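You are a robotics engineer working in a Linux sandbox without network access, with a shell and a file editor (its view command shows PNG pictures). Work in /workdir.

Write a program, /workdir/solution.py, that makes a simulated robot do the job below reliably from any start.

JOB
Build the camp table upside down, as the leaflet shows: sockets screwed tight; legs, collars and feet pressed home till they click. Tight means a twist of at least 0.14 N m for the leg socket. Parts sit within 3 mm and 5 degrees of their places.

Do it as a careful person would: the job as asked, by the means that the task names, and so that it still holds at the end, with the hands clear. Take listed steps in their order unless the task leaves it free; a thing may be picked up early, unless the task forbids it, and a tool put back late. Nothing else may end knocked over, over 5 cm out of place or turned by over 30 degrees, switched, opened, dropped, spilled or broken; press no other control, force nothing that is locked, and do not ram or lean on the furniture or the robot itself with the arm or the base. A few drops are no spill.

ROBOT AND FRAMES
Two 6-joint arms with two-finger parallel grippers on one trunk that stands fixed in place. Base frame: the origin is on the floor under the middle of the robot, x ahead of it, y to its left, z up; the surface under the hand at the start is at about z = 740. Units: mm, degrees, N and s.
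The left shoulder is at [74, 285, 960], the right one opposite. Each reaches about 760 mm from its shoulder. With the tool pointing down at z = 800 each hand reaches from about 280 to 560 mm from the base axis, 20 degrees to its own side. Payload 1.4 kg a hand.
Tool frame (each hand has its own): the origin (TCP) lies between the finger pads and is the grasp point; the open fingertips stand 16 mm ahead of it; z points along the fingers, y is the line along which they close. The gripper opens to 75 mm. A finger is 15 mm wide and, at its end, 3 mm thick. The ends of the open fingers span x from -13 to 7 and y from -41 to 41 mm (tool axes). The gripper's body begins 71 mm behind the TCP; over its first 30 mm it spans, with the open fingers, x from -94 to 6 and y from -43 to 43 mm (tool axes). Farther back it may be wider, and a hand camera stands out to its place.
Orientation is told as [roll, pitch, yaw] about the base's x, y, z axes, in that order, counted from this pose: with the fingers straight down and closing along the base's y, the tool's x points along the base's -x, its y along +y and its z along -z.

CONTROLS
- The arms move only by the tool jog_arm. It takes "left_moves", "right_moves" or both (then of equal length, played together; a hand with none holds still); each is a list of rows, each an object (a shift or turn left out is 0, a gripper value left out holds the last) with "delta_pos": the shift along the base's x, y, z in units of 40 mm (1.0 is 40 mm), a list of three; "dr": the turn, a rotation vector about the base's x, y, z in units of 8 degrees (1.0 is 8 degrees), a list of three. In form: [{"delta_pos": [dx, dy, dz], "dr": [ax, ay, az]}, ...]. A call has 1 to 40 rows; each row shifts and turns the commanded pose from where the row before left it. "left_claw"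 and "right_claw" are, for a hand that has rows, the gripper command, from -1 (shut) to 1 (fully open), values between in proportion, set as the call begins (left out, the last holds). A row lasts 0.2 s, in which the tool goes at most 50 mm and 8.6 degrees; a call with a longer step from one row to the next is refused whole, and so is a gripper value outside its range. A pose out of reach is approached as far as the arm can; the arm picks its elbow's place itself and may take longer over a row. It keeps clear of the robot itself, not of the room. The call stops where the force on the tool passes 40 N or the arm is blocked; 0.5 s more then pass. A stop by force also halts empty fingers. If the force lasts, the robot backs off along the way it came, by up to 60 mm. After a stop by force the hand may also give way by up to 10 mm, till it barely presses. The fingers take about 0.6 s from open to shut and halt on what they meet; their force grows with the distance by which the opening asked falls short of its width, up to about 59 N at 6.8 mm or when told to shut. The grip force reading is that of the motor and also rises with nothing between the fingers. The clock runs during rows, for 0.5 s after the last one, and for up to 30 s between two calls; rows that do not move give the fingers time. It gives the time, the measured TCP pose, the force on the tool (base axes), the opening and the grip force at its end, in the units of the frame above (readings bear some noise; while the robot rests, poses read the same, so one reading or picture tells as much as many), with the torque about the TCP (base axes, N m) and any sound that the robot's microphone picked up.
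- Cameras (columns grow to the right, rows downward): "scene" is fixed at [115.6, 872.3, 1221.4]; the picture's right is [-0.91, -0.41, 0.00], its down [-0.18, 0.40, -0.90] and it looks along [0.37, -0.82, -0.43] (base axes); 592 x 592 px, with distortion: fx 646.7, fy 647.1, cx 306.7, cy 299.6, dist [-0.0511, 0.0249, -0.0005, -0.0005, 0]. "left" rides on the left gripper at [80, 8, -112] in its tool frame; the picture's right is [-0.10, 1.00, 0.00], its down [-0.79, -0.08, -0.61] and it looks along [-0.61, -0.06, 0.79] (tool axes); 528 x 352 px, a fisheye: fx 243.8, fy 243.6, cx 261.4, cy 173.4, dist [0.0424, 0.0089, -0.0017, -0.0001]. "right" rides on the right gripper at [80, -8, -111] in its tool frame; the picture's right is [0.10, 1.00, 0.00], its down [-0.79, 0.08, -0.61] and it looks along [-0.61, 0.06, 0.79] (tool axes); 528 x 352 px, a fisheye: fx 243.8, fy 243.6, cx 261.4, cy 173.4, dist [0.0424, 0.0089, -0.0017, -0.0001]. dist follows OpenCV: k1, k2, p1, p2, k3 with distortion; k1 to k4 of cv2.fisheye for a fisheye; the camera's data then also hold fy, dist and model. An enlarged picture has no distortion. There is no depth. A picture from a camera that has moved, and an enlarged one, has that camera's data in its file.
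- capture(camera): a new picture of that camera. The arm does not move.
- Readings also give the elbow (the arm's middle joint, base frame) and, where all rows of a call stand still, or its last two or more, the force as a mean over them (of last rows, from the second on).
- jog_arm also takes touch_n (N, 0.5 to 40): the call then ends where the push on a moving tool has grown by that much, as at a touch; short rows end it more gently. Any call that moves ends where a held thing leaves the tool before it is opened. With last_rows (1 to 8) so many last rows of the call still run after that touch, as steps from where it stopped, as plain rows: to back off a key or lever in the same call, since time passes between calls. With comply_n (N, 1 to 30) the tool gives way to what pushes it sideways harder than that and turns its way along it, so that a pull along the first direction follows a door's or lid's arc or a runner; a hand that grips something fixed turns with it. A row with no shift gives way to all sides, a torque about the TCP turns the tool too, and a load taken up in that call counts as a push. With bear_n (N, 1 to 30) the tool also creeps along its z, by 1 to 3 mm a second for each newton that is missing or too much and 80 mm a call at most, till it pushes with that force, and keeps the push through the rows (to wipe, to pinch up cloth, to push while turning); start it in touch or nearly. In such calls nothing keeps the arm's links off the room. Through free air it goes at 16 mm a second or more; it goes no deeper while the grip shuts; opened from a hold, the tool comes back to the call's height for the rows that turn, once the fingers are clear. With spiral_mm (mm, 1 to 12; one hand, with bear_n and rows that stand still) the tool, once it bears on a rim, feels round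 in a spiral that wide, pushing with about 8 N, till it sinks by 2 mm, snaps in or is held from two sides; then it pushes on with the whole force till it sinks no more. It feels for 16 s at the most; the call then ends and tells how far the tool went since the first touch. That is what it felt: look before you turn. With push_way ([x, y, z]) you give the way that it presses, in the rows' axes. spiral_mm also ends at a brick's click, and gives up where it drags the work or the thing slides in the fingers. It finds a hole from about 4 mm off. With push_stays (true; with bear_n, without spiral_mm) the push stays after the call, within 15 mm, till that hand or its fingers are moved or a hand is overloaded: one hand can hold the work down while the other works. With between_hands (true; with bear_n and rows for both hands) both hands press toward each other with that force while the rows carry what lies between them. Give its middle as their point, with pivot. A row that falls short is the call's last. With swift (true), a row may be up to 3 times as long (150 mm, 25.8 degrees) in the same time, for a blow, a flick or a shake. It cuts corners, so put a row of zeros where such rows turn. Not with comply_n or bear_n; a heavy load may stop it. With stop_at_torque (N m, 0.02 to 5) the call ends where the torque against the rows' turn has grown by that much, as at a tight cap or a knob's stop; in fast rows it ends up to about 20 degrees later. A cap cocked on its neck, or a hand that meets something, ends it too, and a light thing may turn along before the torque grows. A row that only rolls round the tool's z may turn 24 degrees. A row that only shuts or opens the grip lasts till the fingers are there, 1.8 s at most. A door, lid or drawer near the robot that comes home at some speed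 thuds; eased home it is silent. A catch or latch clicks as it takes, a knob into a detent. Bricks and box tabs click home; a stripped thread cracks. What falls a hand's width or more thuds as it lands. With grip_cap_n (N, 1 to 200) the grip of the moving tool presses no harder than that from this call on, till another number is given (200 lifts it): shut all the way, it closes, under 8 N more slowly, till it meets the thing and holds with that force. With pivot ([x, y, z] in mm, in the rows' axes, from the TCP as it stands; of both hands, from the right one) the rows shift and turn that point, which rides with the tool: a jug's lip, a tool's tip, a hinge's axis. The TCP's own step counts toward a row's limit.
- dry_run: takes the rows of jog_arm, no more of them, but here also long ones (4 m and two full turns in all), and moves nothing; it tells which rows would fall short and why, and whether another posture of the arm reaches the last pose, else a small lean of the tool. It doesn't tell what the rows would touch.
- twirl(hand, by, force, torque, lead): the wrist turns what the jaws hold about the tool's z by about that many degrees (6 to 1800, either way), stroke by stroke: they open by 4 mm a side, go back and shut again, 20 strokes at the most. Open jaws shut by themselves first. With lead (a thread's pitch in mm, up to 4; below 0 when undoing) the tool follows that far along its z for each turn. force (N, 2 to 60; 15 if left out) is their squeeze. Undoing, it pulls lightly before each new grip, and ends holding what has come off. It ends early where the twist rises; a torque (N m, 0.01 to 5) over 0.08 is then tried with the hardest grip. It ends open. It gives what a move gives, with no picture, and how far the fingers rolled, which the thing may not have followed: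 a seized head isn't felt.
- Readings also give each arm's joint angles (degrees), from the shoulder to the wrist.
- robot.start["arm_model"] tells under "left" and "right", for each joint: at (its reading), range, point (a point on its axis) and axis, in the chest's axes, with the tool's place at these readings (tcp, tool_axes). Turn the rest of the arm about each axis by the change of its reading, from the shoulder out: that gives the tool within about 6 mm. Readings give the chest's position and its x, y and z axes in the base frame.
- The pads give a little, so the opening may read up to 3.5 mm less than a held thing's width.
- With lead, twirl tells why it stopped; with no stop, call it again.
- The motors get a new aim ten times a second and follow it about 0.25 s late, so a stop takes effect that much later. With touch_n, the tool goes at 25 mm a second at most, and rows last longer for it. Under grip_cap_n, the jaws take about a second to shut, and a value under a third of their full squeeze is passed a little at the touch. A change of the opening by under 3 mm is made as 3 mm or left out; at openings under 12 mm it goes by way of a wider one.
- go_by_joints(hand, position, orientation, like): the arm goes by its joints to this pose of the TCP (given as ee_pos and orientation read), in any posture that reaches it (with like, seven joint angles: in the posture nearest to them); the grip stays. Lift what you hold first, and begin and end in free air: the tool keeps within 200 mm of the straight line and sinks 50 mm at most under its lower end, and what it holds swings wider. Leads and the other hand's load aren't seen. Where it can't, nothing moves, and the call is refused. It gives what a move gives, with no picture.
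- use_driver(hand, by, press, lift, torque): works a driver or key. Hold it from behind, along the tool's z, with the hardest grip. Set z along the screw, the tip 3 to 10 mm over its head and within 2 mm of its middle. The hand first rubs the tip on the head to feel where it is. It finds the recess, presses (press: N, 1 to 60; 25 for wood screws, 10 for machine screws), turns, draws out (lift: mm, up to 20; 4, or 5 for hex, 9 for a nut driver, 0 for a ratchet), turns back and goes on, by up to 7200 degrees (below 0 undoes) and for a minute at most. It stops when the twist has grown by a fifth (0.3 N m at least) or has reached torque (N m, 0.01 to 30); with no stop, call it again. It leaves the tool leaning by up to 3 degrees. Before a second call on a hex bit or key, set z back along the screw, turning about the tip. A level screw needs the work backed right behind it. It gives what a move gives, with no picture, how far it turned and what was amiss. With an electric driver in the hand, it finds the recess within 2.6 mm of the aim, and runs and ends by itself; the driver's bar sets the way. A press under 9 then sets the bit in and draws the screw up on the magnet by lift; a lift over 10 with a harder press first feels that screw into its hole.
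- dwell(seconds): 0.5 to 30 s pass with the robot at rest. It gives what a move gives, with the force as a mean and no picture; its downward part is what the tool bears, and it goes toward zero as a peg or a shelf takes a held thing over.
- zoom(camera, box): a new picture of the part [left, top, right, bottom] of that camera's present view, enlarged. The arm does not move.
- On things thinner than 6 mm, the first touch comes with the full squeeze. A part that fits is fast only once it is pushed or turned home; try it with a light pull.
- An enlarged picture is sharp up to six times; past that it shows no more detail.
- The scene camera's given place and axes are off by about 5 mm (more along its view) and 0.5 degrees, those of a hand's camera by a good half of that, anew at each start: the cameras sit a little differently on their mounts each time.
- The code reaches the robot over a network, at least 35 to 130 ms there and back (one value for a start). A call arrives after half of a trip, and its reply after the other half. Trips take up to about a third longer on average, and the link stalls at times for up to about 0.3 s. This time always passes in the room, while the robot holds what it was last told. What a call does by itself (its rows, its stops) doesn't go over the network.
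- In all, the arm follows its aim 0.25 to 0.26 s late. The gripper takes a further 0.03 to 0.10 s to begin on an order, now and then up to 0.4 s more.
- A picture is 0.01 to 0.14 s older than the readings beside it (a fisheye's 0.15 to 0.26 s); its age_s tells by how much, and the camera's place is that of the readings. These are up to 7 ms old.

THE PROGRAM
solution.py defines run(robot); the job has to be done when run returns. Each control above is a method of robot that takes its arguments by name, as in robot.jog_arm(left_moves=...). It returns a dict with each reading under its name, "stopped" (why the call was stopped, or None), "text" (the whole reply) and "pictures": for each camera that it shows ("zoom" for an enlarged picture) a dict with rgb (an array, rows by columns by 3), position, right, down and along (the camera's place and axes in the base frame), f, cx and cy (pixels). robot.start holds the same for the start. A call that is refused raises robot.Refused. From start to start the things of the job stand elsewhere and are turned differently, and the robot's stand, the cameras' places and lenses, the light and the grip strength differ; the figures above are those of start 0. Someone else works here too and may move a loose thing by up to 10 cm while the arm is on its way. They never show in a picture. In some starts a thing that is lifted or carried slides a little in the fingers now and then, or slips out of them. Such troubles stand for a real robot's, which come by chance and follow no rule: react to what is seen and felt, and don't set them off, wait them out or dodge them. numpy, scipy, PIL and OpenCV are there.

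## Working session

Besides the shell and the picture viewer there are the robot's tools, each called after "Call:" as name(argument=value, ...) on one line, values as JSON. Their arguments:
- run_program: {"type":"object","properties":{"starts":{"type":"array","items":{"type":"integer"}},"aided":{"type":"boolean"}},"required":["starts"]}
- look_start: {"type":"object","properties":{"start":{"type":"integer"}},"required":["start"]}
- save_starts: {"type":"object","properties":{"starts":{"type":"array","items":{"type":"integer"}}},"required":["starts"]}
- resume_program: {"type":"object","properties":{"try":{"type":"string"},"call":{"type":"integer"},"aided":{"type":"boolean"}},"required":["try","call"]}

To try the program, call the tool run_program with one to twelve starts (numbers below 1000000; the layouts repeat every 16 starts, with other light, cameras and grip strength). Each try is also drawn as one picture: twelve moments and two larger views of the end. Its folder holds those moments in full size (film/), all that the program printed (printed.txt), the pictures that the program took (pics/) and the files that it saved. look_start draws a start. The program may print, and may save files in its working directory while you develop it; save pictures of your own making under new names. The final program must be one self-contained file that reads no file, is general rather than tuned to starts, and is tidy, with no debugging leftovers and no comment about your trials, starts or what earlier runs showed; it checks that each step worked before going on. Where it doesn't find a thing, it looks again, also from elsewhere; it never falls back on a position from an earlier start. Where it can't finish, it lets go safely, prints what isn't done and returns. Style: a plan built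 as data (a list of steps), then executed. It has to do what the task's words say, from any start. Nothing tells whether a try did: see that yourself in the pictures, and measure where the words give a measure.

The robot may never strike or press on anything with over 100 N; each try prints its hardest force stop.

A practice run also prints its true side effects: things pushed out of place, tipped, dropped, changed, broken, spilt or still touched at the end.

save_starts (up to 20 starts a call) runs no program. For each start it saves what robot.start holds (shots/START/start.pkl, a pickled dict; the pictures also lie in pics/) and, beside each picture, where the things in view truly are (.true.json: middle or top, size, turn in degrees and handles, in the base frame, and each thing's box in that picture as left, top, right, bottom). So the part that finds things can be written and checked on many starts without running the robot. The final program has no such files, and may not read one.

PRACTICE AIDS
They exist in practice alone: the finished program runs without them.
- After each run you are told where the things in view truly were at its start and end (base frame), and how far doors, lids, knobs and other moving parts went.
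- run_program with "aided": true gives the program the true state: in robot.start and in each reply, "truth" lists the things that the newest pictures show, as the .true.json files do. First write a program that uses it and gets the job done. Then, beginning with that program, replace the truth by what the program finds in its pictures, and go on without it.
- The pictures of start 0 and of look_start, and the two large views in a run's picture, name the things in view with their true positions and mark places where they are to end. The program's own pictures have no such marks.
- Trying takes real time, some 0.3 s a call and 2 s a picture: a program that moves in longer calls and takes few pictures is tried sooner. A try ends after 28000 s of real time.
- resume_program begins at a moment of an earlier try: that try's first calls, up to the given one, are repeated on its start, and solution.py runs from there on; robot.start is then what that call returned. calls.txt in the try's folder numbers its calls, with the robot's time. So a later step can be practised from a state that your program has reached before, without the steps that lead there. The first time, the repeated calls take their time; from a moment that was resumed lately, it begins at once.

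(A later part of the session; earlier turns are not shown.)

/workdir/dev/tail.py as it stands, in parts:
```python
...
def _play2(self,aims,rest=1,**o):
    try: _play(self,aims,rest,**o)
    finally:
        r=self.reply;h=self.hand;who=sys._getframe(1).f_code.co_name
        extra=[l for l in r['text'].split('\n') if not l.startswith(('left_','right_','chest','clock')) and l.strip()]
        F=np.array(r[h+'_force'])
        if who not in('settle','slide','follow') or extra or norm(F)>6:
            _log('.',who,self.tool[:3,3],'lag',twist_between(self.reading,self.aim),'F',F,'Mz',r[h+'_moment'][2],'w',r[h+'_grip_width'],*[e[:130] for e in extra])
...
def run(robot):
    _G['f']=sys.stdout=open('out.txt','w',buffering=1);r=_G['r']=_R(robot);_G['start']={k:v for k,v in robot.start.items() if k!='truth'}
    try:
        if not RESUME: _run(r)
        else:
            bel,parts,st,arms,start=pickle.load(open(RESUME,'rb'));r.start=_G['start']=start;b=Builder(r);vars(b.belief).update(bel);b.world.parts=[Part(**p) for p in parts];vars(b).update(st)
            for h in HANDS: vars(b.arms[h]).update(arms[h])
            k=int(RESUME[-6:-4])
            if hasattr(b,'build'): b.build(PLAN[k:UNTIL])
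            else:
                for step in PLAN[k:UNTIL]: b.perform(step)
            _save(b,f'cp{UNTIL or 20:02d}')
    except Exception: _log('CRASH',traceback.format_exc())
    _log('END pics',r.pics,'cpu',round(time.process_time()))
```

Call:
run_program(starts=[1,10])

```text
start 1: the program ran to its end; ended at 82 s after 55 calls; force stops 0; side effects: none; picture: runs/014_start1/film.png
truly, at the start (base frame, mm): long brace middle [435.0, 485.0, 763.0], turned 0.0 degrees; short brace middle [435.0, 369.0, 763.0], turned 0.0 degrees; long brace middle [435.0, 427.0, 763.0], turned 0.0 degrees; short brace middle [435.0, 311.0, 763.0], turned 0.0 degrees; leg socket middle [311.0, -354.0, 754.0], turned 169.0 degrees; table leg middle [550.0, -112.0, 831.0], turned -90.0 degrees; lock collar middle [362.0, -114.0, 757.0], turned -143.0 degrees; rubber foot middle [465.0, -112.0, 762.0], turned -90.0 degrees; leg socket middle [246.0, -258.0, 753.0], turned 123.0 degrees; table leg middle [550.0, -169.0, 831.0], turned -90.0 degrees; lock collar middle [637.0, -226.0, 746.0], turned 177.0 degrees; rubber foot middle [573.0, -367.0, 751.0], turned 14.0 degrees; leg socket middle [451.0, -376.0, 754.0], turned -65.0 degrees; table leg middle [550.0, -226.0, 831.0], turned -90.0 degrees; lock collar middle [390.0, -226.0, 757.0], turned -90.0 degrees; rubber foot middle [445.0, -246.0, 762.0], turned 105.0 degrees
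truly, at the end (base frame, mm): long brace middle [435.0, 485.0, 763.0], turned 0.0 degrees; short brace middle [435.0, 369.0, 763.0], turned 0.0 degrees; long brace middle [435.0, 427.0, 763.0], turned 0.0 degrees; short brace middle [435.0, 311.0, 763.0], turned 0.0 degrees; leg socket middle [311.0, -354.0, 754.0], turned 169.0 degrees; table leg middle [550.0, -112.0, 831.0], turned -90.0 degrees; lock collar middle [362.0, -114.0, 757.0], turned -143.0 degrees; rubber foot middle [465.0, -112.0, 762.0], turned -90.0 degrees; leg socket middle [246.0, -258.0, 753.0], turned 123.0 degrees; table leg middle [550.0, -169.0, 831.0], turned -90.0 degrees; lock collar middle [637.0, -226.0, 746.0], turned 177.0 degrees; rubber foot middle [573.0, -367.0, 751.0], turned 14.0 degrees; leg socket middle [451.0, -376.0, 754.0], turned -65.0 degrees; table leg middle [550.0, -226.0, 831.0], turned -90.0 degrees; lock collar middle [390.0, -226.0, 757.0], turned -90.0 degrees; rubber foot middle [445.0, -246.0, 762.0], turned 105.0 degrees

start 10: the program ran to its end; ended at 286 s after 245 calls; force stops 0; side effects: none; picture: runs/014_start10/film.png
truly, at the start (base frame, mm): long brace middle [485.0, 435.0, 763.0], turned 0.0 degrees; short brace middle [485.0, 319.0, 763.0], turned 0.0 degrees; long brace middle [485.0, 377.0, 763.0], turned 0.0 degrees; short brace middle [485.0, 261.0, 763.0], turned 0.0 degrees; leg socket middle [346.0, -293.0, 765.0], turned 178.0 degrees; table leg middle [600.0, -162.0, 831.0], turned -90.0 degrees; lock collar middle [426.0, -139.0, 757.0], turned -164.0 degrees; rubber foot middle [542.0, -144.0, 762.0], turned -115.0 degrees; leg socket middle [347.0, -347.0, 765.0], turned -178.0 degrees;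 table leg middle [600.0, -219.0, 831.0], turned -90.0 degrees; lock collar middle [571.0, -417.0, 746.0], turned -12.0 degrees; rubber foot middle [420.0, -233.0, 762.0], turned -5.0 degrees; leg socket middle [431.0, -419.0, 754.0], turned 156.0 degrees; table leg middle [600.0, -276.0, 831.0], turned -90.0 degrees; lock collar middle [440.0, -276.0, 757.0], turned -90.0 degrees; rubber foot middle [515.0, -276.0, 762.0], turned -90.0 degrees
truly, at the end (base frame, mm): long brace middle [485.0, 435.0, 763.0], turned 0.0 degrees; short brace middle [485.0, 319.0, 763.0], turned 0.0 degrees; long brace middle [485.0, 377.0, 763.0], turned 0.0 degrees; short brace middle [485.0, 261.0, 763.0], turned 0.0 degrees; leg socket middle [487.0, 171.0, 777.0], turned 150.0 degrees; table leg middle [600.0, -162.0, 831.0], turned -90.0 degrees; lock collar middle [426.0, -139.0, 757.0], turned -164.0 degrees; rubber foot middle [542.0, -144.0, 762.0], turned -115.0 degrees; leg socket middle [347.0, -351.0, 765.0], turned -112.0 degrees; table leg middle [600.0, -219.0, 831.0], turned -90.0 degrees; lock collar middle [571.0, -417.0, 746.0], turned -12.0 degrees; rubber foot middle [420.0, -233.0, 762.0], turned -5.0 degrees; leg socket middle [431.0, -419.0, 754.0], turned 156.0 degrees; table leg middle [600.0, -276.0, 831.0], turned -90.0 degrees; lock collar middle [440.0, -276.0, 757.0], turned -90.0 degrees; rubber foot middle [515.0, -276.0, 762.0], turned -90.0 degrees
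```

```bash
cd /workdir; cut -c1-190 runs/014_start1/out.txt | tail -62;  tail -22 runs/014_start10/out.txt | cut -c1-200
```

```text
[41 55]   obs r  0.98 tool/top moved [-0.  -0.2  0.1 -0.2 -1.6  0.9] top [  0.2 437.3 103.5] board [  0.3 436.1 105.1 751.1]
[41 55]   inspect right view
[42 55]     identify [ 314.  -360.5  755.1] ['socket'] -> socket [ 314.4 -352.2  755. ] tilt 96 q0.95
[43 55]     identify [ 424.  -369.5  755.1] ['socket'] -> socket [ 454.7 -373.4  754.5] tilt 97 q0.85
[44 55]     identify [339.7 -57.5 755.1] ['socket'] -> socket [335.1 -66.1 776.9] tilt 133 q0.63
[45 62]   . follow [297.7   5.5 861.5] lag [ 0.1 -0.9  0.4  2.6 -1.5 -0. ] F [ 0.1 -1.2  0.1] Mz -0.01 w 75.0 right joints allow a turn about the tool's z of: [110.0, -120.0]
[46 62]   obs r  0.83 tool/top moved [-0.1 -0.4 -0.2 -0.8 -0.4  1.5] top [  0.1 437.5 103.4] board [  0.2 436.5 105.1 750. ]
[46 62]   inspect right view
[47 68]   . follow [ 557.1 -366.1  868.5] lag [ 0.5 -0.5  0.   1.5  1.4  0.7] F [-1.4  0.1  0.4] Mz -0.03 w 75.0 right joints allow a turn about the tool's z of: [130.0, -110.0]
[48 68]   obs r  0.50 tool/top moved [ 0.2 -0.2 -0.   1.1  0.9  0.9] top [  0.1 437.3 103.4] board [  0.2 436.4 105.2 750.1]
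[48 68]   inspect right view
[49 68]     identify [ 635.  -228.7  754.1] ['collar'] -> collar [ 639.8 -222.4  744.9] tilt 0 q0.72
[49 68] CHECKPOINT cp00 pics 33 cpu 19
[49 68] perform Step(kind='socket', slot=1, action='screw')
[49 68]   survey [socket]
[49 68]   screw Step(kind='socket', slot=1, action='screw')
[49 68]     deliver Step(kind='socket', slot=1, action='screw')
[49 68]       pick <socket board None> M(left ga80- w30 [ 9.4  0.  10.1] S[450.8 -25.9 771.4]t96)
[50 72]         . grip [ 292.7  355.4 1052.6] lag [ 0.1 -0.1  0.   0.3  0.6  0. ] F [-0.1 -0.9  1. ] Mz -0.03 w 44.0 left joints allow a turn about the tool's z of: [110.0, -140.0]
[51 76]         . follow [ 299.5 -245.  1052.4] lag [-0.3  0.6 -0.4 -4.4 -0.8  0. ] F [0.8 0.2 0.1] Mz -0.01 w 75.0 right joints allow a turn about the tool's z of: [110.0, -140.0]
[52 77]         . settle [ 293.9 -245.5 1052.5] lag [-0.  -0.2  0.3  1.3 -0.2 -0.1] F [2.1 0.4 2. ] Mz 0.01 w 75.0 right joints allow a turn about the tool's z of: [110.0, -140.0]
[53 82]         . follow [311.1 -47.  809.2] lag [ 0.3 -0.4  0.1 -0.1  2.5 -2. ] F [ 0.  -0.2  0.4] Mz 0.02 w 44.0 left joints allow a turn about the tool's z of: [100.0, -70.0]
[54 82]         obs l  0.87 tool/top moved [ 0.4 -0.2 -0.1 -2.8  2.   1.4] top [  0.  437.7 102.7] board [  0.1 436.9 104.7 749.2]
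[54 82]         relocate left <socket board None>
[55 82]           fit socket [ 374.  -134.   770.3] tilt 139.8 q0.27 n96 moved [-5.9 -3.1 -0.5 -4.1 -1.1 -1. ]
[55 82]           SETBACK a socket isn't where it was
[55 82] CRASH Traceback (most recent call last):
  File "solution.py", line 1916, in run
    if not RESUME: _run(r)
                   ~~~~^^^
  File "solution.py", line 1826, in run
    builder.perform(step)
    ~~~~~~~~~~~~~~~^^^^^^
  File "solution.py", line 1910, in _perform2
    _save(self,f'cp{PLAN.index(step):02d}' if step in PLAN else 'cpx');return _perform(self,step)
                                                                              ~~~~~~~~^^^^^^^^^^^
  File "solution.py", line 1861, in g
    o=f(self,*a,**k)
  File "solution.py", line 1810, in perform
    getattr(self, step.action)(step)
    ~~~~~~~~~~~~~~~~~~~~~~~~~~^^^^^^
  File "solution.py", line 1861, in g
    o=f(self,*a,**k)
  File "solution.py", line 1745, in screw
    arm, part = self.deliver(step)
                ~~~~~~~~~~~~^^^^^^
  File "solution.py", line 1861, in g
    o=f(self,*a,**k)
  File "solution.py", line 1717, in deliver
    arm = self.pick(part, moves[0])
  File "solution.py", line 1861, in g
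    o=f(self,*a,**k)
  File "solution.py", line 1656, in pick
    self.relocate(arm, part)
    ~~~~~~~~~~~~~^^^^^^^^^^^
  File "solution.py", line 1861, in g
    o=f(self,*a,**k)
  File "solution.py", line 1628, in relocate
    raise Setback(f"a {part.kind} isn't where it was")
<run_path>.Setback: a socket isn't where it was

[55 82] END pics 35 cpu 22
    builder.perform(step)
    ~~~~~~~~~~~~~~~^^^^^^
  File "solution.py", line 1910, in _perform2
    _save(self,f'cp{PLAN.index(step):02d}' if step in PLAN else 'cpx');return _perform(self,step)
                                                                              ~~~~~~~~^^^^^^^^^^^
  File "solution.py", line 1861, in g
    o=f(self,*a,**k)
  File "solution.py", line 1810, in perform
    getattr(self, step.action)(step)
    ~~~~~~~~~~~~~~~~~~~~~~~~~~^^^^^^
  File "solution.py", line 1861, in g
    o=f(self,*a,**k)
  File "solution.py", line 1745, in screw
    arm, part = self.deliver(step)
                ~~~~~~~~~~~~^^^^^^
  File "solution.py", line 1861, in g
    o=f(self,*a,**k)
  File "solution.py", line 1722, in deliver
    raise Setback(f"no {step.kind} can be reached")
<run_path>.Setback: no socket can be reached

[245 286] END pics 101 cpu 80
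```

```bash
cd /workdir; sed -i "s/and l.strip()\]/and l.strip() and 'joints allow' not in l]/" dev/tail.py; sed -i "s/_log('CRASH',traceback.format_exc())/_log('CRASH',''.join(traceback.format_exc().splitlines(True)[-9:]))/" dev/tail.py; sed -e 's/ \(left\|right\) joints allow.*//' runs/014_start10/out.txt | grep -v -E "\. (follow|settle|slide)" | cut -c1-170 | head -130
```

```text
[0 0] get_bearings
[1 0]   obs l  0.84 tool/top moved [-0.3  1.3  5.5 13.7 -7.9  1. ] top [ -1.9 489.6  45.1] board [ -1.9 486.8  47.  750.3]
[2 0]   obs r  0.88 tool/top moved [ 1.8  0.4 -6.3 -1.5 -0.6 -0.9] top [ -0.5 486.8  49.8] board [ -0.4 484.6  51.2 750.2]
[5 5]   obs l  0.93 tool/top moved [-0.9  0.1 -0.4 -0.2 -3.6  1.3] top [  0.1 484.   50.3] board [  0.2 482.   52.  750.4]
[6 5]   fit x [-0.3  2.6  0.3] tilt 0.1 q0.67 n242 moved [ 0.  -0.1 -0.  -0.3  2.6  0.3]
[8 10]   obs l  0.89 tool/top moved [-0.2  0.1  0.1  4.6 -1.   1.1] top [  0.4 482.5  50.8] board [  0.5 481.   53.2 750.8]
[10 16]   obs l  0.84 tool/top moved [ 0.4  0.4  0.1  1.7  0.2 -0.1] top [  0.6 483.   51.5] board [  0.5 481.8  54.1 751. ]
[12 20]   obs l  0.94 tool/top moved [-0.2  0.   0.2  0.5  1.  -0.8] top [  0.6 483.2  50.9] board [  0.5 481.9  53.1 750.5]
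[17 28]   obs r  0.89 tool/top moved [-0.2  0.8  0.5 -4.3 -0.7 -2.9] top [  0.4 483.7  52. ] board [  0.4 482.5  54.9 750.7]
[18 28]   fit x [ 2.9  5.1 -5.1] tilt 0.0 q0.69 n244 moved [-0.  -0.   0.   2.9  5.1 -5.1]
[20 33]   obs r  0.91 tool/top moved [-0.4  1.2  0.1 -5.  -1.8  1.3] top [  0.4 483.3  52. ] board [  0.4 482.2  54.7 750.1]
[23 37]   obs r  0.91 tool/top moved [ 0.  -0.1 -0.4 -0.5 -2.1 -1.8] top [  0.4 483.   53.7] board [  0.5 482.3  56.  749.8]
[26 42]   obs r  0.86 tool/top moved [-0.1  0.1  0.   1.1 -0.6  2.4] top [  0.3 482.5  53.4] board [  0.5 481.9  55.7 750.3]
[26 42] survey {'socket': 4, 'leg': 4, 'long brace': 2, 'short brace': 2, 'collar': 4, 'foot': 4}
[29 45]   obs r  0.88 tool/top moved [-0.   0.1  0.1 -0.1 -1.5 -0.8] top [  0.6 483.3  54.5] board [  0.8 482.9  55.8 750. ]
[29 45]   inspect right view
[30 45]     identify [ 600.2 -392.   754. ] ['socket', 'foot'] -> socket [ 618.2 -404.3  753.1] tilt 96 q0.82
[31 45]     identify [ 540.3 -141.3  754. ] ['socket', 'foot'] -> foot [ 542.8 -138.4  762. ] tilt 0 q0.78
[32 45]     identify [ 551.5 -289.2  754. ] ['socket', 'foot'] -> foot [ 555.5 -288.5  762.5] tilt 0 q0.82
[33 45]     identify [ 453.  -414.3  754. ] ['socket', 'foot'] -> socket [ 433.5 -411.1  753.3] tilt 96 q0.49
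[34 45]     identify [ 443.7 -273.1  754. ] ['socket', 'foot'] -> foot [ 444.  -272.6  761.2] tilt 180 q0.27
[35 45]     identify [ 569.9 -407.5  754. ] ['collar'] -> collar [ 576.6 -412.1  744.8] tilt 0 q0.87
[36 45]     identify [ 513.4 -266.8  754. ] ['socket', 'foot'] -> foot [ 518.2 -271.1  761.4] tilt 1 q0.79
[37 45]     identify [ 445.9 -331.4  754. ] ['socket', 'foot'] -> foot [ 442.4 -329.5  761.7] tilt 180 q0.52
[38 45]     identify [ 427.1 -132.7  754. ] ['collar'] -> collar [ 426.7 -134.4  755.5] tilt 0 q0.74
[39 45]     identify [ 422.9 -240.7  754. ] ['socket'] -> socket [ 423.4 -228.   769.9] tilt 180 q0.20
[40 45]     identify [ 597.  -348.4  754. ] ['socket'] -> socket [ 577.1 -367.7  763.5] tilt 96 q0.27
[41 45]     identify [ 443.4 -272.9  754. ] ['collar'] -> collar [ 442.8 -272.3  754.6] tilt 1 q0.66
[43 56]   obs r  0.92 tool/top moved [ 0.  -0.2  0.1  1.1  0.3  0.6] top [  0.5 483.1  54.5] board [  0.7 482.7  55.9 750.1]
[43 56]   inspect right view
[44 56]     identify [ 419.1 -234.6  754.1] ['socket'] -> socket [ 420.1 -240.6  764. ] tilt 97 q0.39
[45 56]     identify [ 428.3 -421.4  754.1] ['socket'] -> socket [ 433.8 -417.1  753.5] tilt 98 q0.98
[46 56]     identify [ 599.7 -416.8  754.1] ['socket'] -> socket [ 615.9 -405.5  754.5] tilt 96 q0.83
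[47 56]     identify [ 493.4 -369.1  754.1] ['socket'] -> socket [ 522.8 -356.5  770.2] tilt 179 q0.29
[48 56]     identify [ 471.5 -369.8  754.1] ['socket'] -> socket [ 445.9 -387.3  753.2] tilt 96 q0.30
[49 56]     identify [ 595.6 -232.9  754.1] ['socket'] -> socket [ 603.6 -213.5  769.8] tilt 0 q0.36
[50 56]     identify [ 467.6 -442.9  754.1] ['socket'] -> socket [ 449.3 -421.7  753.1] tilt 96 q0.01
[51 56]     identify [ 470.3 -463.2  754.1] ['socket'] -> socket [ 497.  -456.3  759.1] tilt 0 q0.00
[52 56]     identify [ 602.8 -365.9  754.1] ['socket'] -> socket [ 575.6 -380.4  759.3] tilt 0 q0.32
[53 56]     identify [ 380.8 -460.5  754.1] ['socket'] -> socket [ 403.8 -444.3  753.2] tilt 96 q0.02
[54 56]     identify [ 446.  -546.3  754.1] ['socket'] -> socket [ 425.3 -558.1  753.2] tilt 97 q0.14
[55 56]     identify [ 443.6 -521.   754.1] ['socket'] -> socket [ 445.9 -541.3  758.8] tilt 0 q0.09
[56 56]     identify [ 390.3 -548.   754.1] ['socket'] -> socket [ 410.5 -556.6  753.3] tilt 96 q0.19
[58 67]   obs r  0.84 tool/top moved [-0.1 -0.3 -0.2 -1.3 -0.3  1.1] top [  0.5 483.1  55. ] board [  0.7 482.8  56.5 748.6]
[58 67]   inspect right view
[59 67]     identify [280.3 140.9 752.6] ['socket'] -> socket [270.7 115.5 752.4] tilt 97 q0.36
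[60 67]     identify [280.8  92.6 752.6] ['socket'] -> socket [278.2 112.9 757.2] tilt 0 q0.29
[61 67]     identify [ 416.4 -226.3  752.6] ['socket'] -> socket [ 418.6 -229.5  769.1] tilt 180 q0.43
[62 67]     identify [282.8 -90.9 752.6] ['socket'] -> socket [271.1 -88.  757.6] tilt 180 q0.43
[63 67]     identify [281.8   7.6 752.6] ['socket'] -> socket [305.   -0.5 751.8] tilt 96 q0.19
[64 67]     identify [391.9  18.5 752.6] ['socket'] -> socket [405.5  49.  778.4] tilt 45 q0.32
[65 67]     identify [431.4  21.9 752.6] ['socket'] -> socket [443.8  29.3 767.6] tilt 96 q0.26
[66 67]     identify [526.7  -9.6 752.6] ['socket'] -> socket [533.7  19.8 767.4] tilt 96 q0.45
[67 67]     identify [377.9 -64.9 752.6] ['socket'] -> socket [382.8 -89.1 773.7] tilt 0 q0.33
[70 79]   obs r  0.25 tool/top moved [-0.  -0.  -0.1 -0.3 -0.7 -0.1] top [  0.5 483.2  55.1] board [  0.7 482.9  56.6 748.6]
[70 79]   inspect right view
[71 79]     identify [ 599.4 -422.6  752.6] ['socket'] -> socket [ 615.7 -405.4  752.8] tilt 97 q0.82
[72 79]     identify [ 603.1 -367.5  752.6] ['socket'] -> socket [ 585.7 -382.6  751.4] tilt 96 q0.33
[73 79]     identify [ 602.  -352.6  752.6] ['socket'] -> socket [ 592.3 -334.2  771.2] tilt 55 q0.49
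[74 79]     identify [ 599.6 -292.8  752.6] ['socket'] -> socket [ 622.4 -245.8  768.2] tilt 180 q0.37
[75 79]     identify [ 615.5 -538.4  752.6] ['socket'] -> socket [ 612.8 -554.7  751.7] tilt 96 q0.15
[76 79]     identify [ 613.3 -499.6  752.6] ['socket'] -> socket [ 643.8 -533.3  757.8] tilt 0 q0.01
[77 79]     identify [ 584.7 -463.4  752.6] ['socket'] -> socket [ 606.  -440.5  758. ] tilt 0 q0.03
[79 86]   obs r  0.96 tool/top moved [ 0.1  0.1  0.1 -0.5  0.8 -0.2] top [  0.5 483.2  55.1] board [  0.7 482.8  56.5 748.8]
[79 86]   inspect right view
[80 86]     identify [ 620.4 -544.7  752.8] ['socket'] -> socket [ 616.  -544.7  751.8] tilt 96 q0.29
[81 86]     identify [ 678.2 -544.   752.8] ['socket'] -> socket [ 677.5 -543.5  752. ] tilt 96 q0.26
[82 86]     identify [ 593.5 -545.1  752.8] ['socket'] -> socket [ 581.5 -545.   751.7] tilt 96 q0.27
[83 86]     identify [ 594.8 -229.9  752.8] ['socket'] -> socket [ 609.9 -206.5  768.9] tilt 0 q0.00
[84 86]     identify [ 597.5 -173.3  752.8] ['socket'] -> socket [ 599.7 -158.3  768.9] tilt 180 q0.17
[85 86]     identify [ 698.  -236.4  752.8] ['socket'] -> socket [ 678.9 -260.1  752. ] tilt 96 q0.00
[86 86]     identify [ 756.6 -330.4  752.8] ['socket'] -> socket [ 747.5 -307.2  751.9] tilt 96 q0.01
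[87 86]     identify [ 720.3 -447.8  752.8] ['socket'] -> socket [ 747.2 -434.5  751.7] tilt 96 q0.01
[88 86]     identify [ 704.8 -301.5  752.8] ['socket'] -> socket [ 731.3 -278.9  757.8] tilt 0 q0.00
[89 86]     identify [ 669.7 -445.9  752.8] ['socket'] -> socket [ 644.5 -420.2  751.9] tilt 96 q0.00
[90 86]     identify [ 745.1 -238.   752.8] ['socket'] -> socket [ 727.5 -261.5  751.9] tilt 96 q0.00
[91 86]     identify [ 716.5 -404.   752.8] ['socket'] -> socket [ 738.1 -387.2  757.8] tilt 0 q0.00
[92 86]     identify [ 615.4 -466.2  752.8] ['socket'] -> socket [ 595.8 -433.8  751.9] tilt 96 q0.00
[93 86]     identify [ 723.  -493.1  752.8] ['socket'] -> socket [ 741.6 -525.3  758.3] tilt 0 q0.07
[96 98]   obs r  0.87 tool/top moved [-0.1  0.2  0.1  0.7  0.2 -0.8] top [  0.5 483.2  55.2] board [  0.7 482.9  56.5 750. ]
[96 98]   inspect right view
[97 98]     identify [ 284.7 -226.5  754. ] ['socket'] -> socket [ 275.3 -251.5  753.3] tilt 96 q0.28
[98 98]     identify [ 338.6 -292.5  754. ] ['socket'] -> socket [ 347.2 -289.5  764. ] tilt 96 q0.92
[99 98]     identify [ 340.2 -349.8  754. ] ['socket'] -> socket [ 348.5 -343.8  765. ] tilt 96 q0.89
[102 104]   obs r  0.90 tool/top moved [ 0.3 -0.3 -0.2  0.8  0.5 -0.3] top [  0.4 483.1  55.2] board [  0.6 482.9  56.6 750.2]
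[102 104]   inspect right view
[106 113]   obs l  0.95 tool/top moved [ 0.  -0.2  0.  -1.9 -1.5  0.3] top [  0.4 484.1  55.1] board [  0.6 484.1  56.8 749.8]
[106 113]   inspect left view
[109 120]   obs r  0.96 tool/top moved [ 0.2 -0.4 -0.3  0.1 -0.3  1.5] top [  0.4 484.2  55.4] board [  0.6 484.2  57.1 749.8]
[109 120]   inspect right view
[111 124]   obs r  0.00 tool/top moved [ 0.1  0.   0.3  0.1  0.7 -0.1] top [  0.4 484.1  55.3] board [  0.6 484.1  57.1 749.8]
[111 124]   inspect right view
[113 126]   obs r  0.82 tool/top moved [-0.1 -0.2 -0.1  0.6 -1.1  0.4] top [  0.4 484.2  55.4] board [  0.6 484.2  57.2 750.1]
[113 126]   inspect right view
[116 133]   obs l  0.87 tool/top moved [-0.  -0.5  0.3  2.8  4.   2.3] top [  0.5 485.5  53.8] board [  0.6 485.5  55.5 748.3]
[116 133]   inspect left view
[118 136]   obs l  1.00 tool/top moved [-0.2  0.2 -0.2 -1.5 -2.2  1.9] top [  0.5 485.2  54.7] board [  0.7 485.3  56.1 749.5]
[118 136]   inspect left view
[120 139]   obs l  0.95 tool/top moved [-0.1 -0.4  0.4  0.   0.6  0.3] top [  0.5 485.4  54.8] board [  0.6 485.4  56.1 750.4]
[120 139]   inspect left view
[123 144]   obs l  0.00 tool/top moved [ 0.2  0.1  0.  -0.6  1.8 -0.4] top [  0.5 485.9  54.6] board [  0.6 485.9  55.8 750.1]
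[123 144]   inspect left view
[123 144] CHECKPOINT cp00 pics 85 cpu 46
[123 144] perform Step(kind='socket', slot=1, action='screw')
[123 144]   survey [socket]
[123 144]   screw Step(kind='socket', slot=1, action='screw')
[123 144]     deliver Step(kind='socket', slot=1, action='screw')
[123 144]       pick <socket board None> M(right ga100- w30 [9.4 0.  7.7] S[500.5 -10.3 771.5]t96)
[124 149]         . grip [ 296.1 -243.1 1050.7] lag [-0.1  0.  -0.   0.   0.5 -0.2] F [ 0.1 -1.1  0.3] Mz -0.01 w 43.9
[129 157]         obs r  0.69 tool/top moved [ 0.   0.1  0.1 -1.1 -0.4  0. ] top [  0.4 486.   54.3] board [  0.6 486.   55.5 749.7]
[129 157]         relocate right <socket board None>
[130 157]           fit socket [ 349.8 -290.4  763.6] tilt 95.8 q0.92 n115 moved [-0.   0.3  0.   0.1 -0.1 -0.3]
[135 162]         . grip [ 360.2 -290.7  774. ] lag [ 0.  -0.1  0.1  0.4 -0.1  0.3] F [-0.6 -1.4  0.8] Mz -0.02 w 29.0
[136 163]       set_down right <socket right None> S[500.5 -10.3 771.5]t96
[136 163]         hover right <socket right None> S[500.5 -10.3 771.5]t96 top
[138 167]           obs r  0.97 tool/top moved [-0.2 -0.1 -0.1  0.3  0.8 -0.9] top [  0.4 485.8  54.1] board [  0.6 485.8  55.5 749.6]
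[138 167]           measure_hold right <socket right None>
[139 167]             fit socket [495.   -6.4 818.4] tilt 95.4 q0.89 n79 moved [ 1.   1.   0.5 -0.4  0.6  0.4]
[139 167]           = [ 14.1 -64.7  21.7]
[146 173]         lower [493.1  -5.8 779.4] -2.00
[147 174]           . lower [492.6  -6.2 779.5] lag [-0.1  0.1 -0.1  0.5  0.4 -2.1] F [-0.1 -0.9  0.5] Mz -0.03 w 29.0
[148 175]           . lower [492.7  -5.7 779.5] lag [-0.1  0.3 -0.1  0.4 -0.  -4.6] F [0.8 0.9 0.6] Mz 0.01 w 29.0
[149 176]           . lower [492.4  -5.1 779.1] lag [-0.2  0.2 -0.2  0.7 -0.6 -6.7] F [-0.6 -0.1  3.2] Mz -0.01 w 29.0
[150 176]           . lower [492.3  -5.  778.7] lag [-0.2  0.2 -0.2  0.9 -0.6 -8.8] F [-3.2 -2.4  2.9] Mz 0.01 w 29.0
[151 177]           . lower [492.7  -4.9 779.1] lag [ -0.4   0.3  -0.2   0.5  -0.7 -11.6] F [ 2.  -0.1  4.1] Mz -0.02 w 29.0
[151 177]           = -0.36
[152 178]         . ease [493.7  -5.9 780.3] lag [-0.3  0.3  0.1 -1.   0.9 -1.2] F [ 5.5  3.1 -0.6] Mz -0.07 w 29.0
[152 178]         release right <socket right None> [500.3 -10.5 771.3] top
[153 179]           . grip [492.1  -4.8 779.6] lag [-0.2  0.2 -0.   0.6 -0.2 -0.5] F [ 0.9 -0.3 -0.8] Mz 0.01 w 43.9
[154 181]       pick <socket top None> M(right ga50- w24 [ 7.3  0.  34.7] S[ 371.1 -166.6  749.6]t0)
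```

View /workdir/runs/014_start10/film.png

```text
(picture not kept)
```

```bash
cd /workdir; ls; wc -l src/*.py dev/*.py; cat build.py; cat dev/tail.py
```

```text
build.py
dev
pics
runs
shots
solution.py
src
start0
survey.py
tile.py
   185 src/a_geo.py
   124 src/b_shapes.py
   310 src/c_vision.py
   166 src/d_belief.py
   152 src/e_arm.py
   186 src/f_world.py
   318 src/g_plan.py
    66 src/h_find.py
   319 src/i_skills.py
    35 dev/cam.py
    29 dev/dbg.py
    24 dev/fake.py
     9 dev/fingers.py
    25 dev/fiterr.py
    57 dev/kin.py
     4 dev/lib.py
    87 dev/loc0.py
    43 dev/mv.py
    19 dev/prof.py
    14 dev/stiff.py
    13 dev/t1.py
    13 dev/t2.py
    28 dev/t3.py
    37 dev/t4.py
    13 dev/t5.py
    19 dev/t6.py
    12 dev/t7.py
    16 dev/t8.py
     9 dev/t9.py
   100 dev/tail.py
    43 dev/xp.py
  2475 total
import glob,sys
s=''.join(open(f).read().rstrip('\n')+'\n\n\n' for f in sorted(glob.glob('/workdir/src/[a-z]_*.py'))).rstrip('\n')+'\n'
if len(sys.argv)>1:
    res=sys.argv[2] if len(sys.argv)>2 else None;until=int(sys.argv[3]) if len(sys.argv)>3 else None
    s+=open('/workdir/dev/tail.py').read()+f"RESUME={res and '/workdir/runs/'+res!r};UNTIL={until}\n"
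    if res: print([l for l in open('/workdir/runs/'+res.split('/')[0]+'/out.txt') if 'CHECKPOINT '+res[-8:-4] in l])
compile(s,'s','exec');open('/workdir/solution.py','w').write(s)


# ================= dev harness
import sys,os,pickle,time,traceback,inspect as _insp
from PIL import Image
np.set_printoptions(precision=1,suppress=True,linewidth=200)
_NAMES={'leg socket':'socket','lock collar':'collar','rubber foot':'foot','table leg':'leg','long brace':'long brace','short brace':'short brace'}
class _R:
    def __init__(s,r): s.r=r;s.start=r.start;s.n=0;s.clock=0;s.truth=r.start.get('truth');s.pics=0
    def __getattr__(s,k):
        f=getattr(s.r,k)
        if k=='Refused': return f
        def g(**a):
            s.n+=1;o=f(**a);s.clock=o.get('clock',s.clock);s.pics+=k in('zoom','capture')
            if o.get('truth'): s.truth=o['truth']
            return o
        return g
_G={}
def _log(*a): _G['f'].write(f"[{_G['r'].n} {_G['r'].clock:.0f}] "+'  '*_G.get('d',0)+' '.join(str(x) for x in a)+'\n')
def _fmt(x):
    if isinstance(x,Part): return f'<{x.kind} {x.base} {x.slot}>'
    if isinstance(x,Arm): return x.hand
    if isinstance(x,Stance): return f'S{x.frame[:3,3]}t{angle(x.frame[:3,2],UP):.0f}'
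    if isinstance(x,Move): return f'M({x.hand} ga{angle(x.pick[:3,2],-UP):.0f}{"+-"[int(x.grasp.frame[0,2]<0)]} w{x.grasp.width} {x.grasp.frame[:3,3]} {_fmt(x.target)})'
    if isinstance(x,np.ndarray): return str(x[:3,3]) if x.shape==(4,4) else str(x) if x.size<8 else '..'
    if isinstance(x,(list,tuple)): return '['+' '.join(map(_fmt,x[:6]))+']'
    if isinstance(x,float): return f'{x:.2f}'
    if isinstance(x,View): return 'view'
    return str(x)[:90]
def _trace(cls,name):
    f=getattr(cls,name)
    def g(self,*a,**k):
        _log(name,*map(_fmt,a));_G['d']=_G.get('d',0)+1
        try:
            o=f(self,*a,**k)
            if o is not None and not isinstance(o,(Arm,tuple)): _log('=',_fmt(o))
            return o
        except Setback as e:
            if not getattr(e,'said',0): _log('SETBACK',e);e.said=1
            raise
        finally: _G['d']-=1
    setattr(cls,name,g)
def _pic(v,lines,tag):
    im=np.clip(v.rgb*(150/max(np.percentile(v.rgb,80),40)),0,255).astype(np.uint8)
    cs,_=cv2.findContours(v.hidden,cv2.RETR_LIST,cv2.CHAIN_APPROX_NONE);cv2.drawContours(im,cs,-1,(255,255,0),1)
    for l in lines:
        for u in v.project(l.points): cv2.circle(im,(int(round(u[0])),int(round(u[1]))),1,(255,0,0),-1)
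    os.makedirs('dbg',exist_ok=True);Image.fromarray(im).save(f"dbg/{_G['r'].n:04d}_{tag.replace(' ','')}.jpg",quality=88)
_fit=fit_shape
def fit_shape(views,pieces,frame,cov,pivot=(0,0,0),*a,**k):
    f=_fit(views,pieces,frame,cov,pivot,*a,**k);kind=next((n for n,s in SHAPES.items() if s.pieces is pieces),'x');who=sys._getframe(1).f_code.co_name
    if any(fr.function=='identify' for fr in _insp.stack(0)[1:6]): return f
    _log('fit',kind,carry(f.frame,pivot),f'tilt {angle(f.frame[:3,2],UP):.1f} q{f.quality:.2f} n{len(f.matched)} moved',twist_between(frame@shift(*pivot),f.frame@shift(*pivot)))
    _pic(views[0],[silhouette(v,pieces,f.frame) for v in views[:1]],who+'_'+kind);return f
_ident=identify
def identify(world,view,point,kinds):
    kind,f=_ident(world,view,point,kinds);_log('identify',point,kinds,'->',kind,carry(f.frame,SHAPES[kind].middle),f'tilt {angle(f.frame[:3,2],UP):.0f} q{f.quality:.2f}')
    _pic(view,[silhouette(view,SHAPES[kind].pieces,f.frame)],'id_'+kind);return kind,f
_obs=Belief.observe
def _observe(self,view,hand,joints,fixed=()):
    rel=lambda:inverse(self.top)@self.tool(hand,joints);a=rel();o=_obs(self,view,hand,joints,fixed)
    _log('obs',hand[0],'zoom' if fixed else '',f'{o:.2f} tool/top moved',twist_between(a,rel()),'top',self.value('top'),'board',self.value('board'))
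    if fixed or o<.3: _pic(view,[silhouette(view,p,self.top@pl) for p,pl in fixed]+[straight_edges(view,self.top,rim_runs(TOP_HALF,14,TOP_THICK,'green'),5)],'obs')
    return o
Belief.observe=_observe
_play=Arm.play
def _play2(self,aims,rest=1,**o):
    try: _play(self,aims,rest,**o)
    finally:
        r=self.reply;h=self.hand;who=sys._getframe(1).f_code.co_name
        extra=[l for l in r['text'].split('\n') if not l.startswith(('left_','right_','chest','clock')) and l.strip() and 'joints allow' not in l]
        F=np.array(r[h+'_force'])
        if who not in('settle','slide','follow') or extra or norm(F)>6:
            _log('.',who,self.tool[:3,3],'lag',twist_between(self.reading,self.aim),'F',F,'Mz',r[h+'_moment'][2],'w',r[h+'_grip_width'],*[e[:130] for e in extra])
Arm.play=_play2
for _n,_f in list(vars(Builder).items()):
    if callable(_f) and _n[0]!='_' and not _insp.isgeneratorfunction(_f) and _n not in('look','close_up','missing','part_at','goals','drive','park','travel','pose_for'): _trace(Builder,_n)
for _n in('lower',): _trace(Arm,_n)
def _save(b,name):
    st={k:v for k,v in vars(b).items() if k not in('robot','arms','world','belief')}
    pickle.dump((vars(b.belief),[vars(p) for p in b.world.parts],st,{h:{k:v for k,v in vars(a).items() if k not in('robot','belief')} for h,a in b.arms.items()},_G['start']),open(f'{name}.pkl','wb'));_log('CHECKPOINT',name,'pics',_G['r'].pics,'cpu',round(time.process_time()))
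_perform=Builder.perform
def _perform2(self,step):
    _save(self,f'cp{PLAN.index(step):02d}' if step in PLAN else 'cpx');return _perform(self,step)
Builder.perform=_perform2
_run=run
def run(robot):
    _G['f']=sys.stdout=open('out.txt','w',buffering=1);r=_G['r']=_R(robot);_G['start']={k:v for k,v in robot.start.items() if k!='truth'}
    try:
        if not RESUME: _run(r)
        else:
            bel,parts,st,arms,start=pickle.load(open(RESUME,'rb'));r.start=_G['start']=start;b=Builder(r);vars(b.belief).update(bel);b.world.parts=[Part(**p) for p in parts];vars(b).update(st)
            for h in HANDS: vars(b.arms[h]).update(arms[h])
            k=int(RESUME[-6:-4])
            if hasattr(b,'build'): b.build(PLAN[k:UNTIL])
            else:
                for step in PLAN[k:UNTIL]: b.perform(step)
            _save(b,f'cp{UNTIL or 20:02d}')
    except Exception: _log('CRASH',''.join(traceback.format_exc().splitlines(True)[-9:]))
    _log('END pics',r.pics,'cpu',round(time.process_time()))
```

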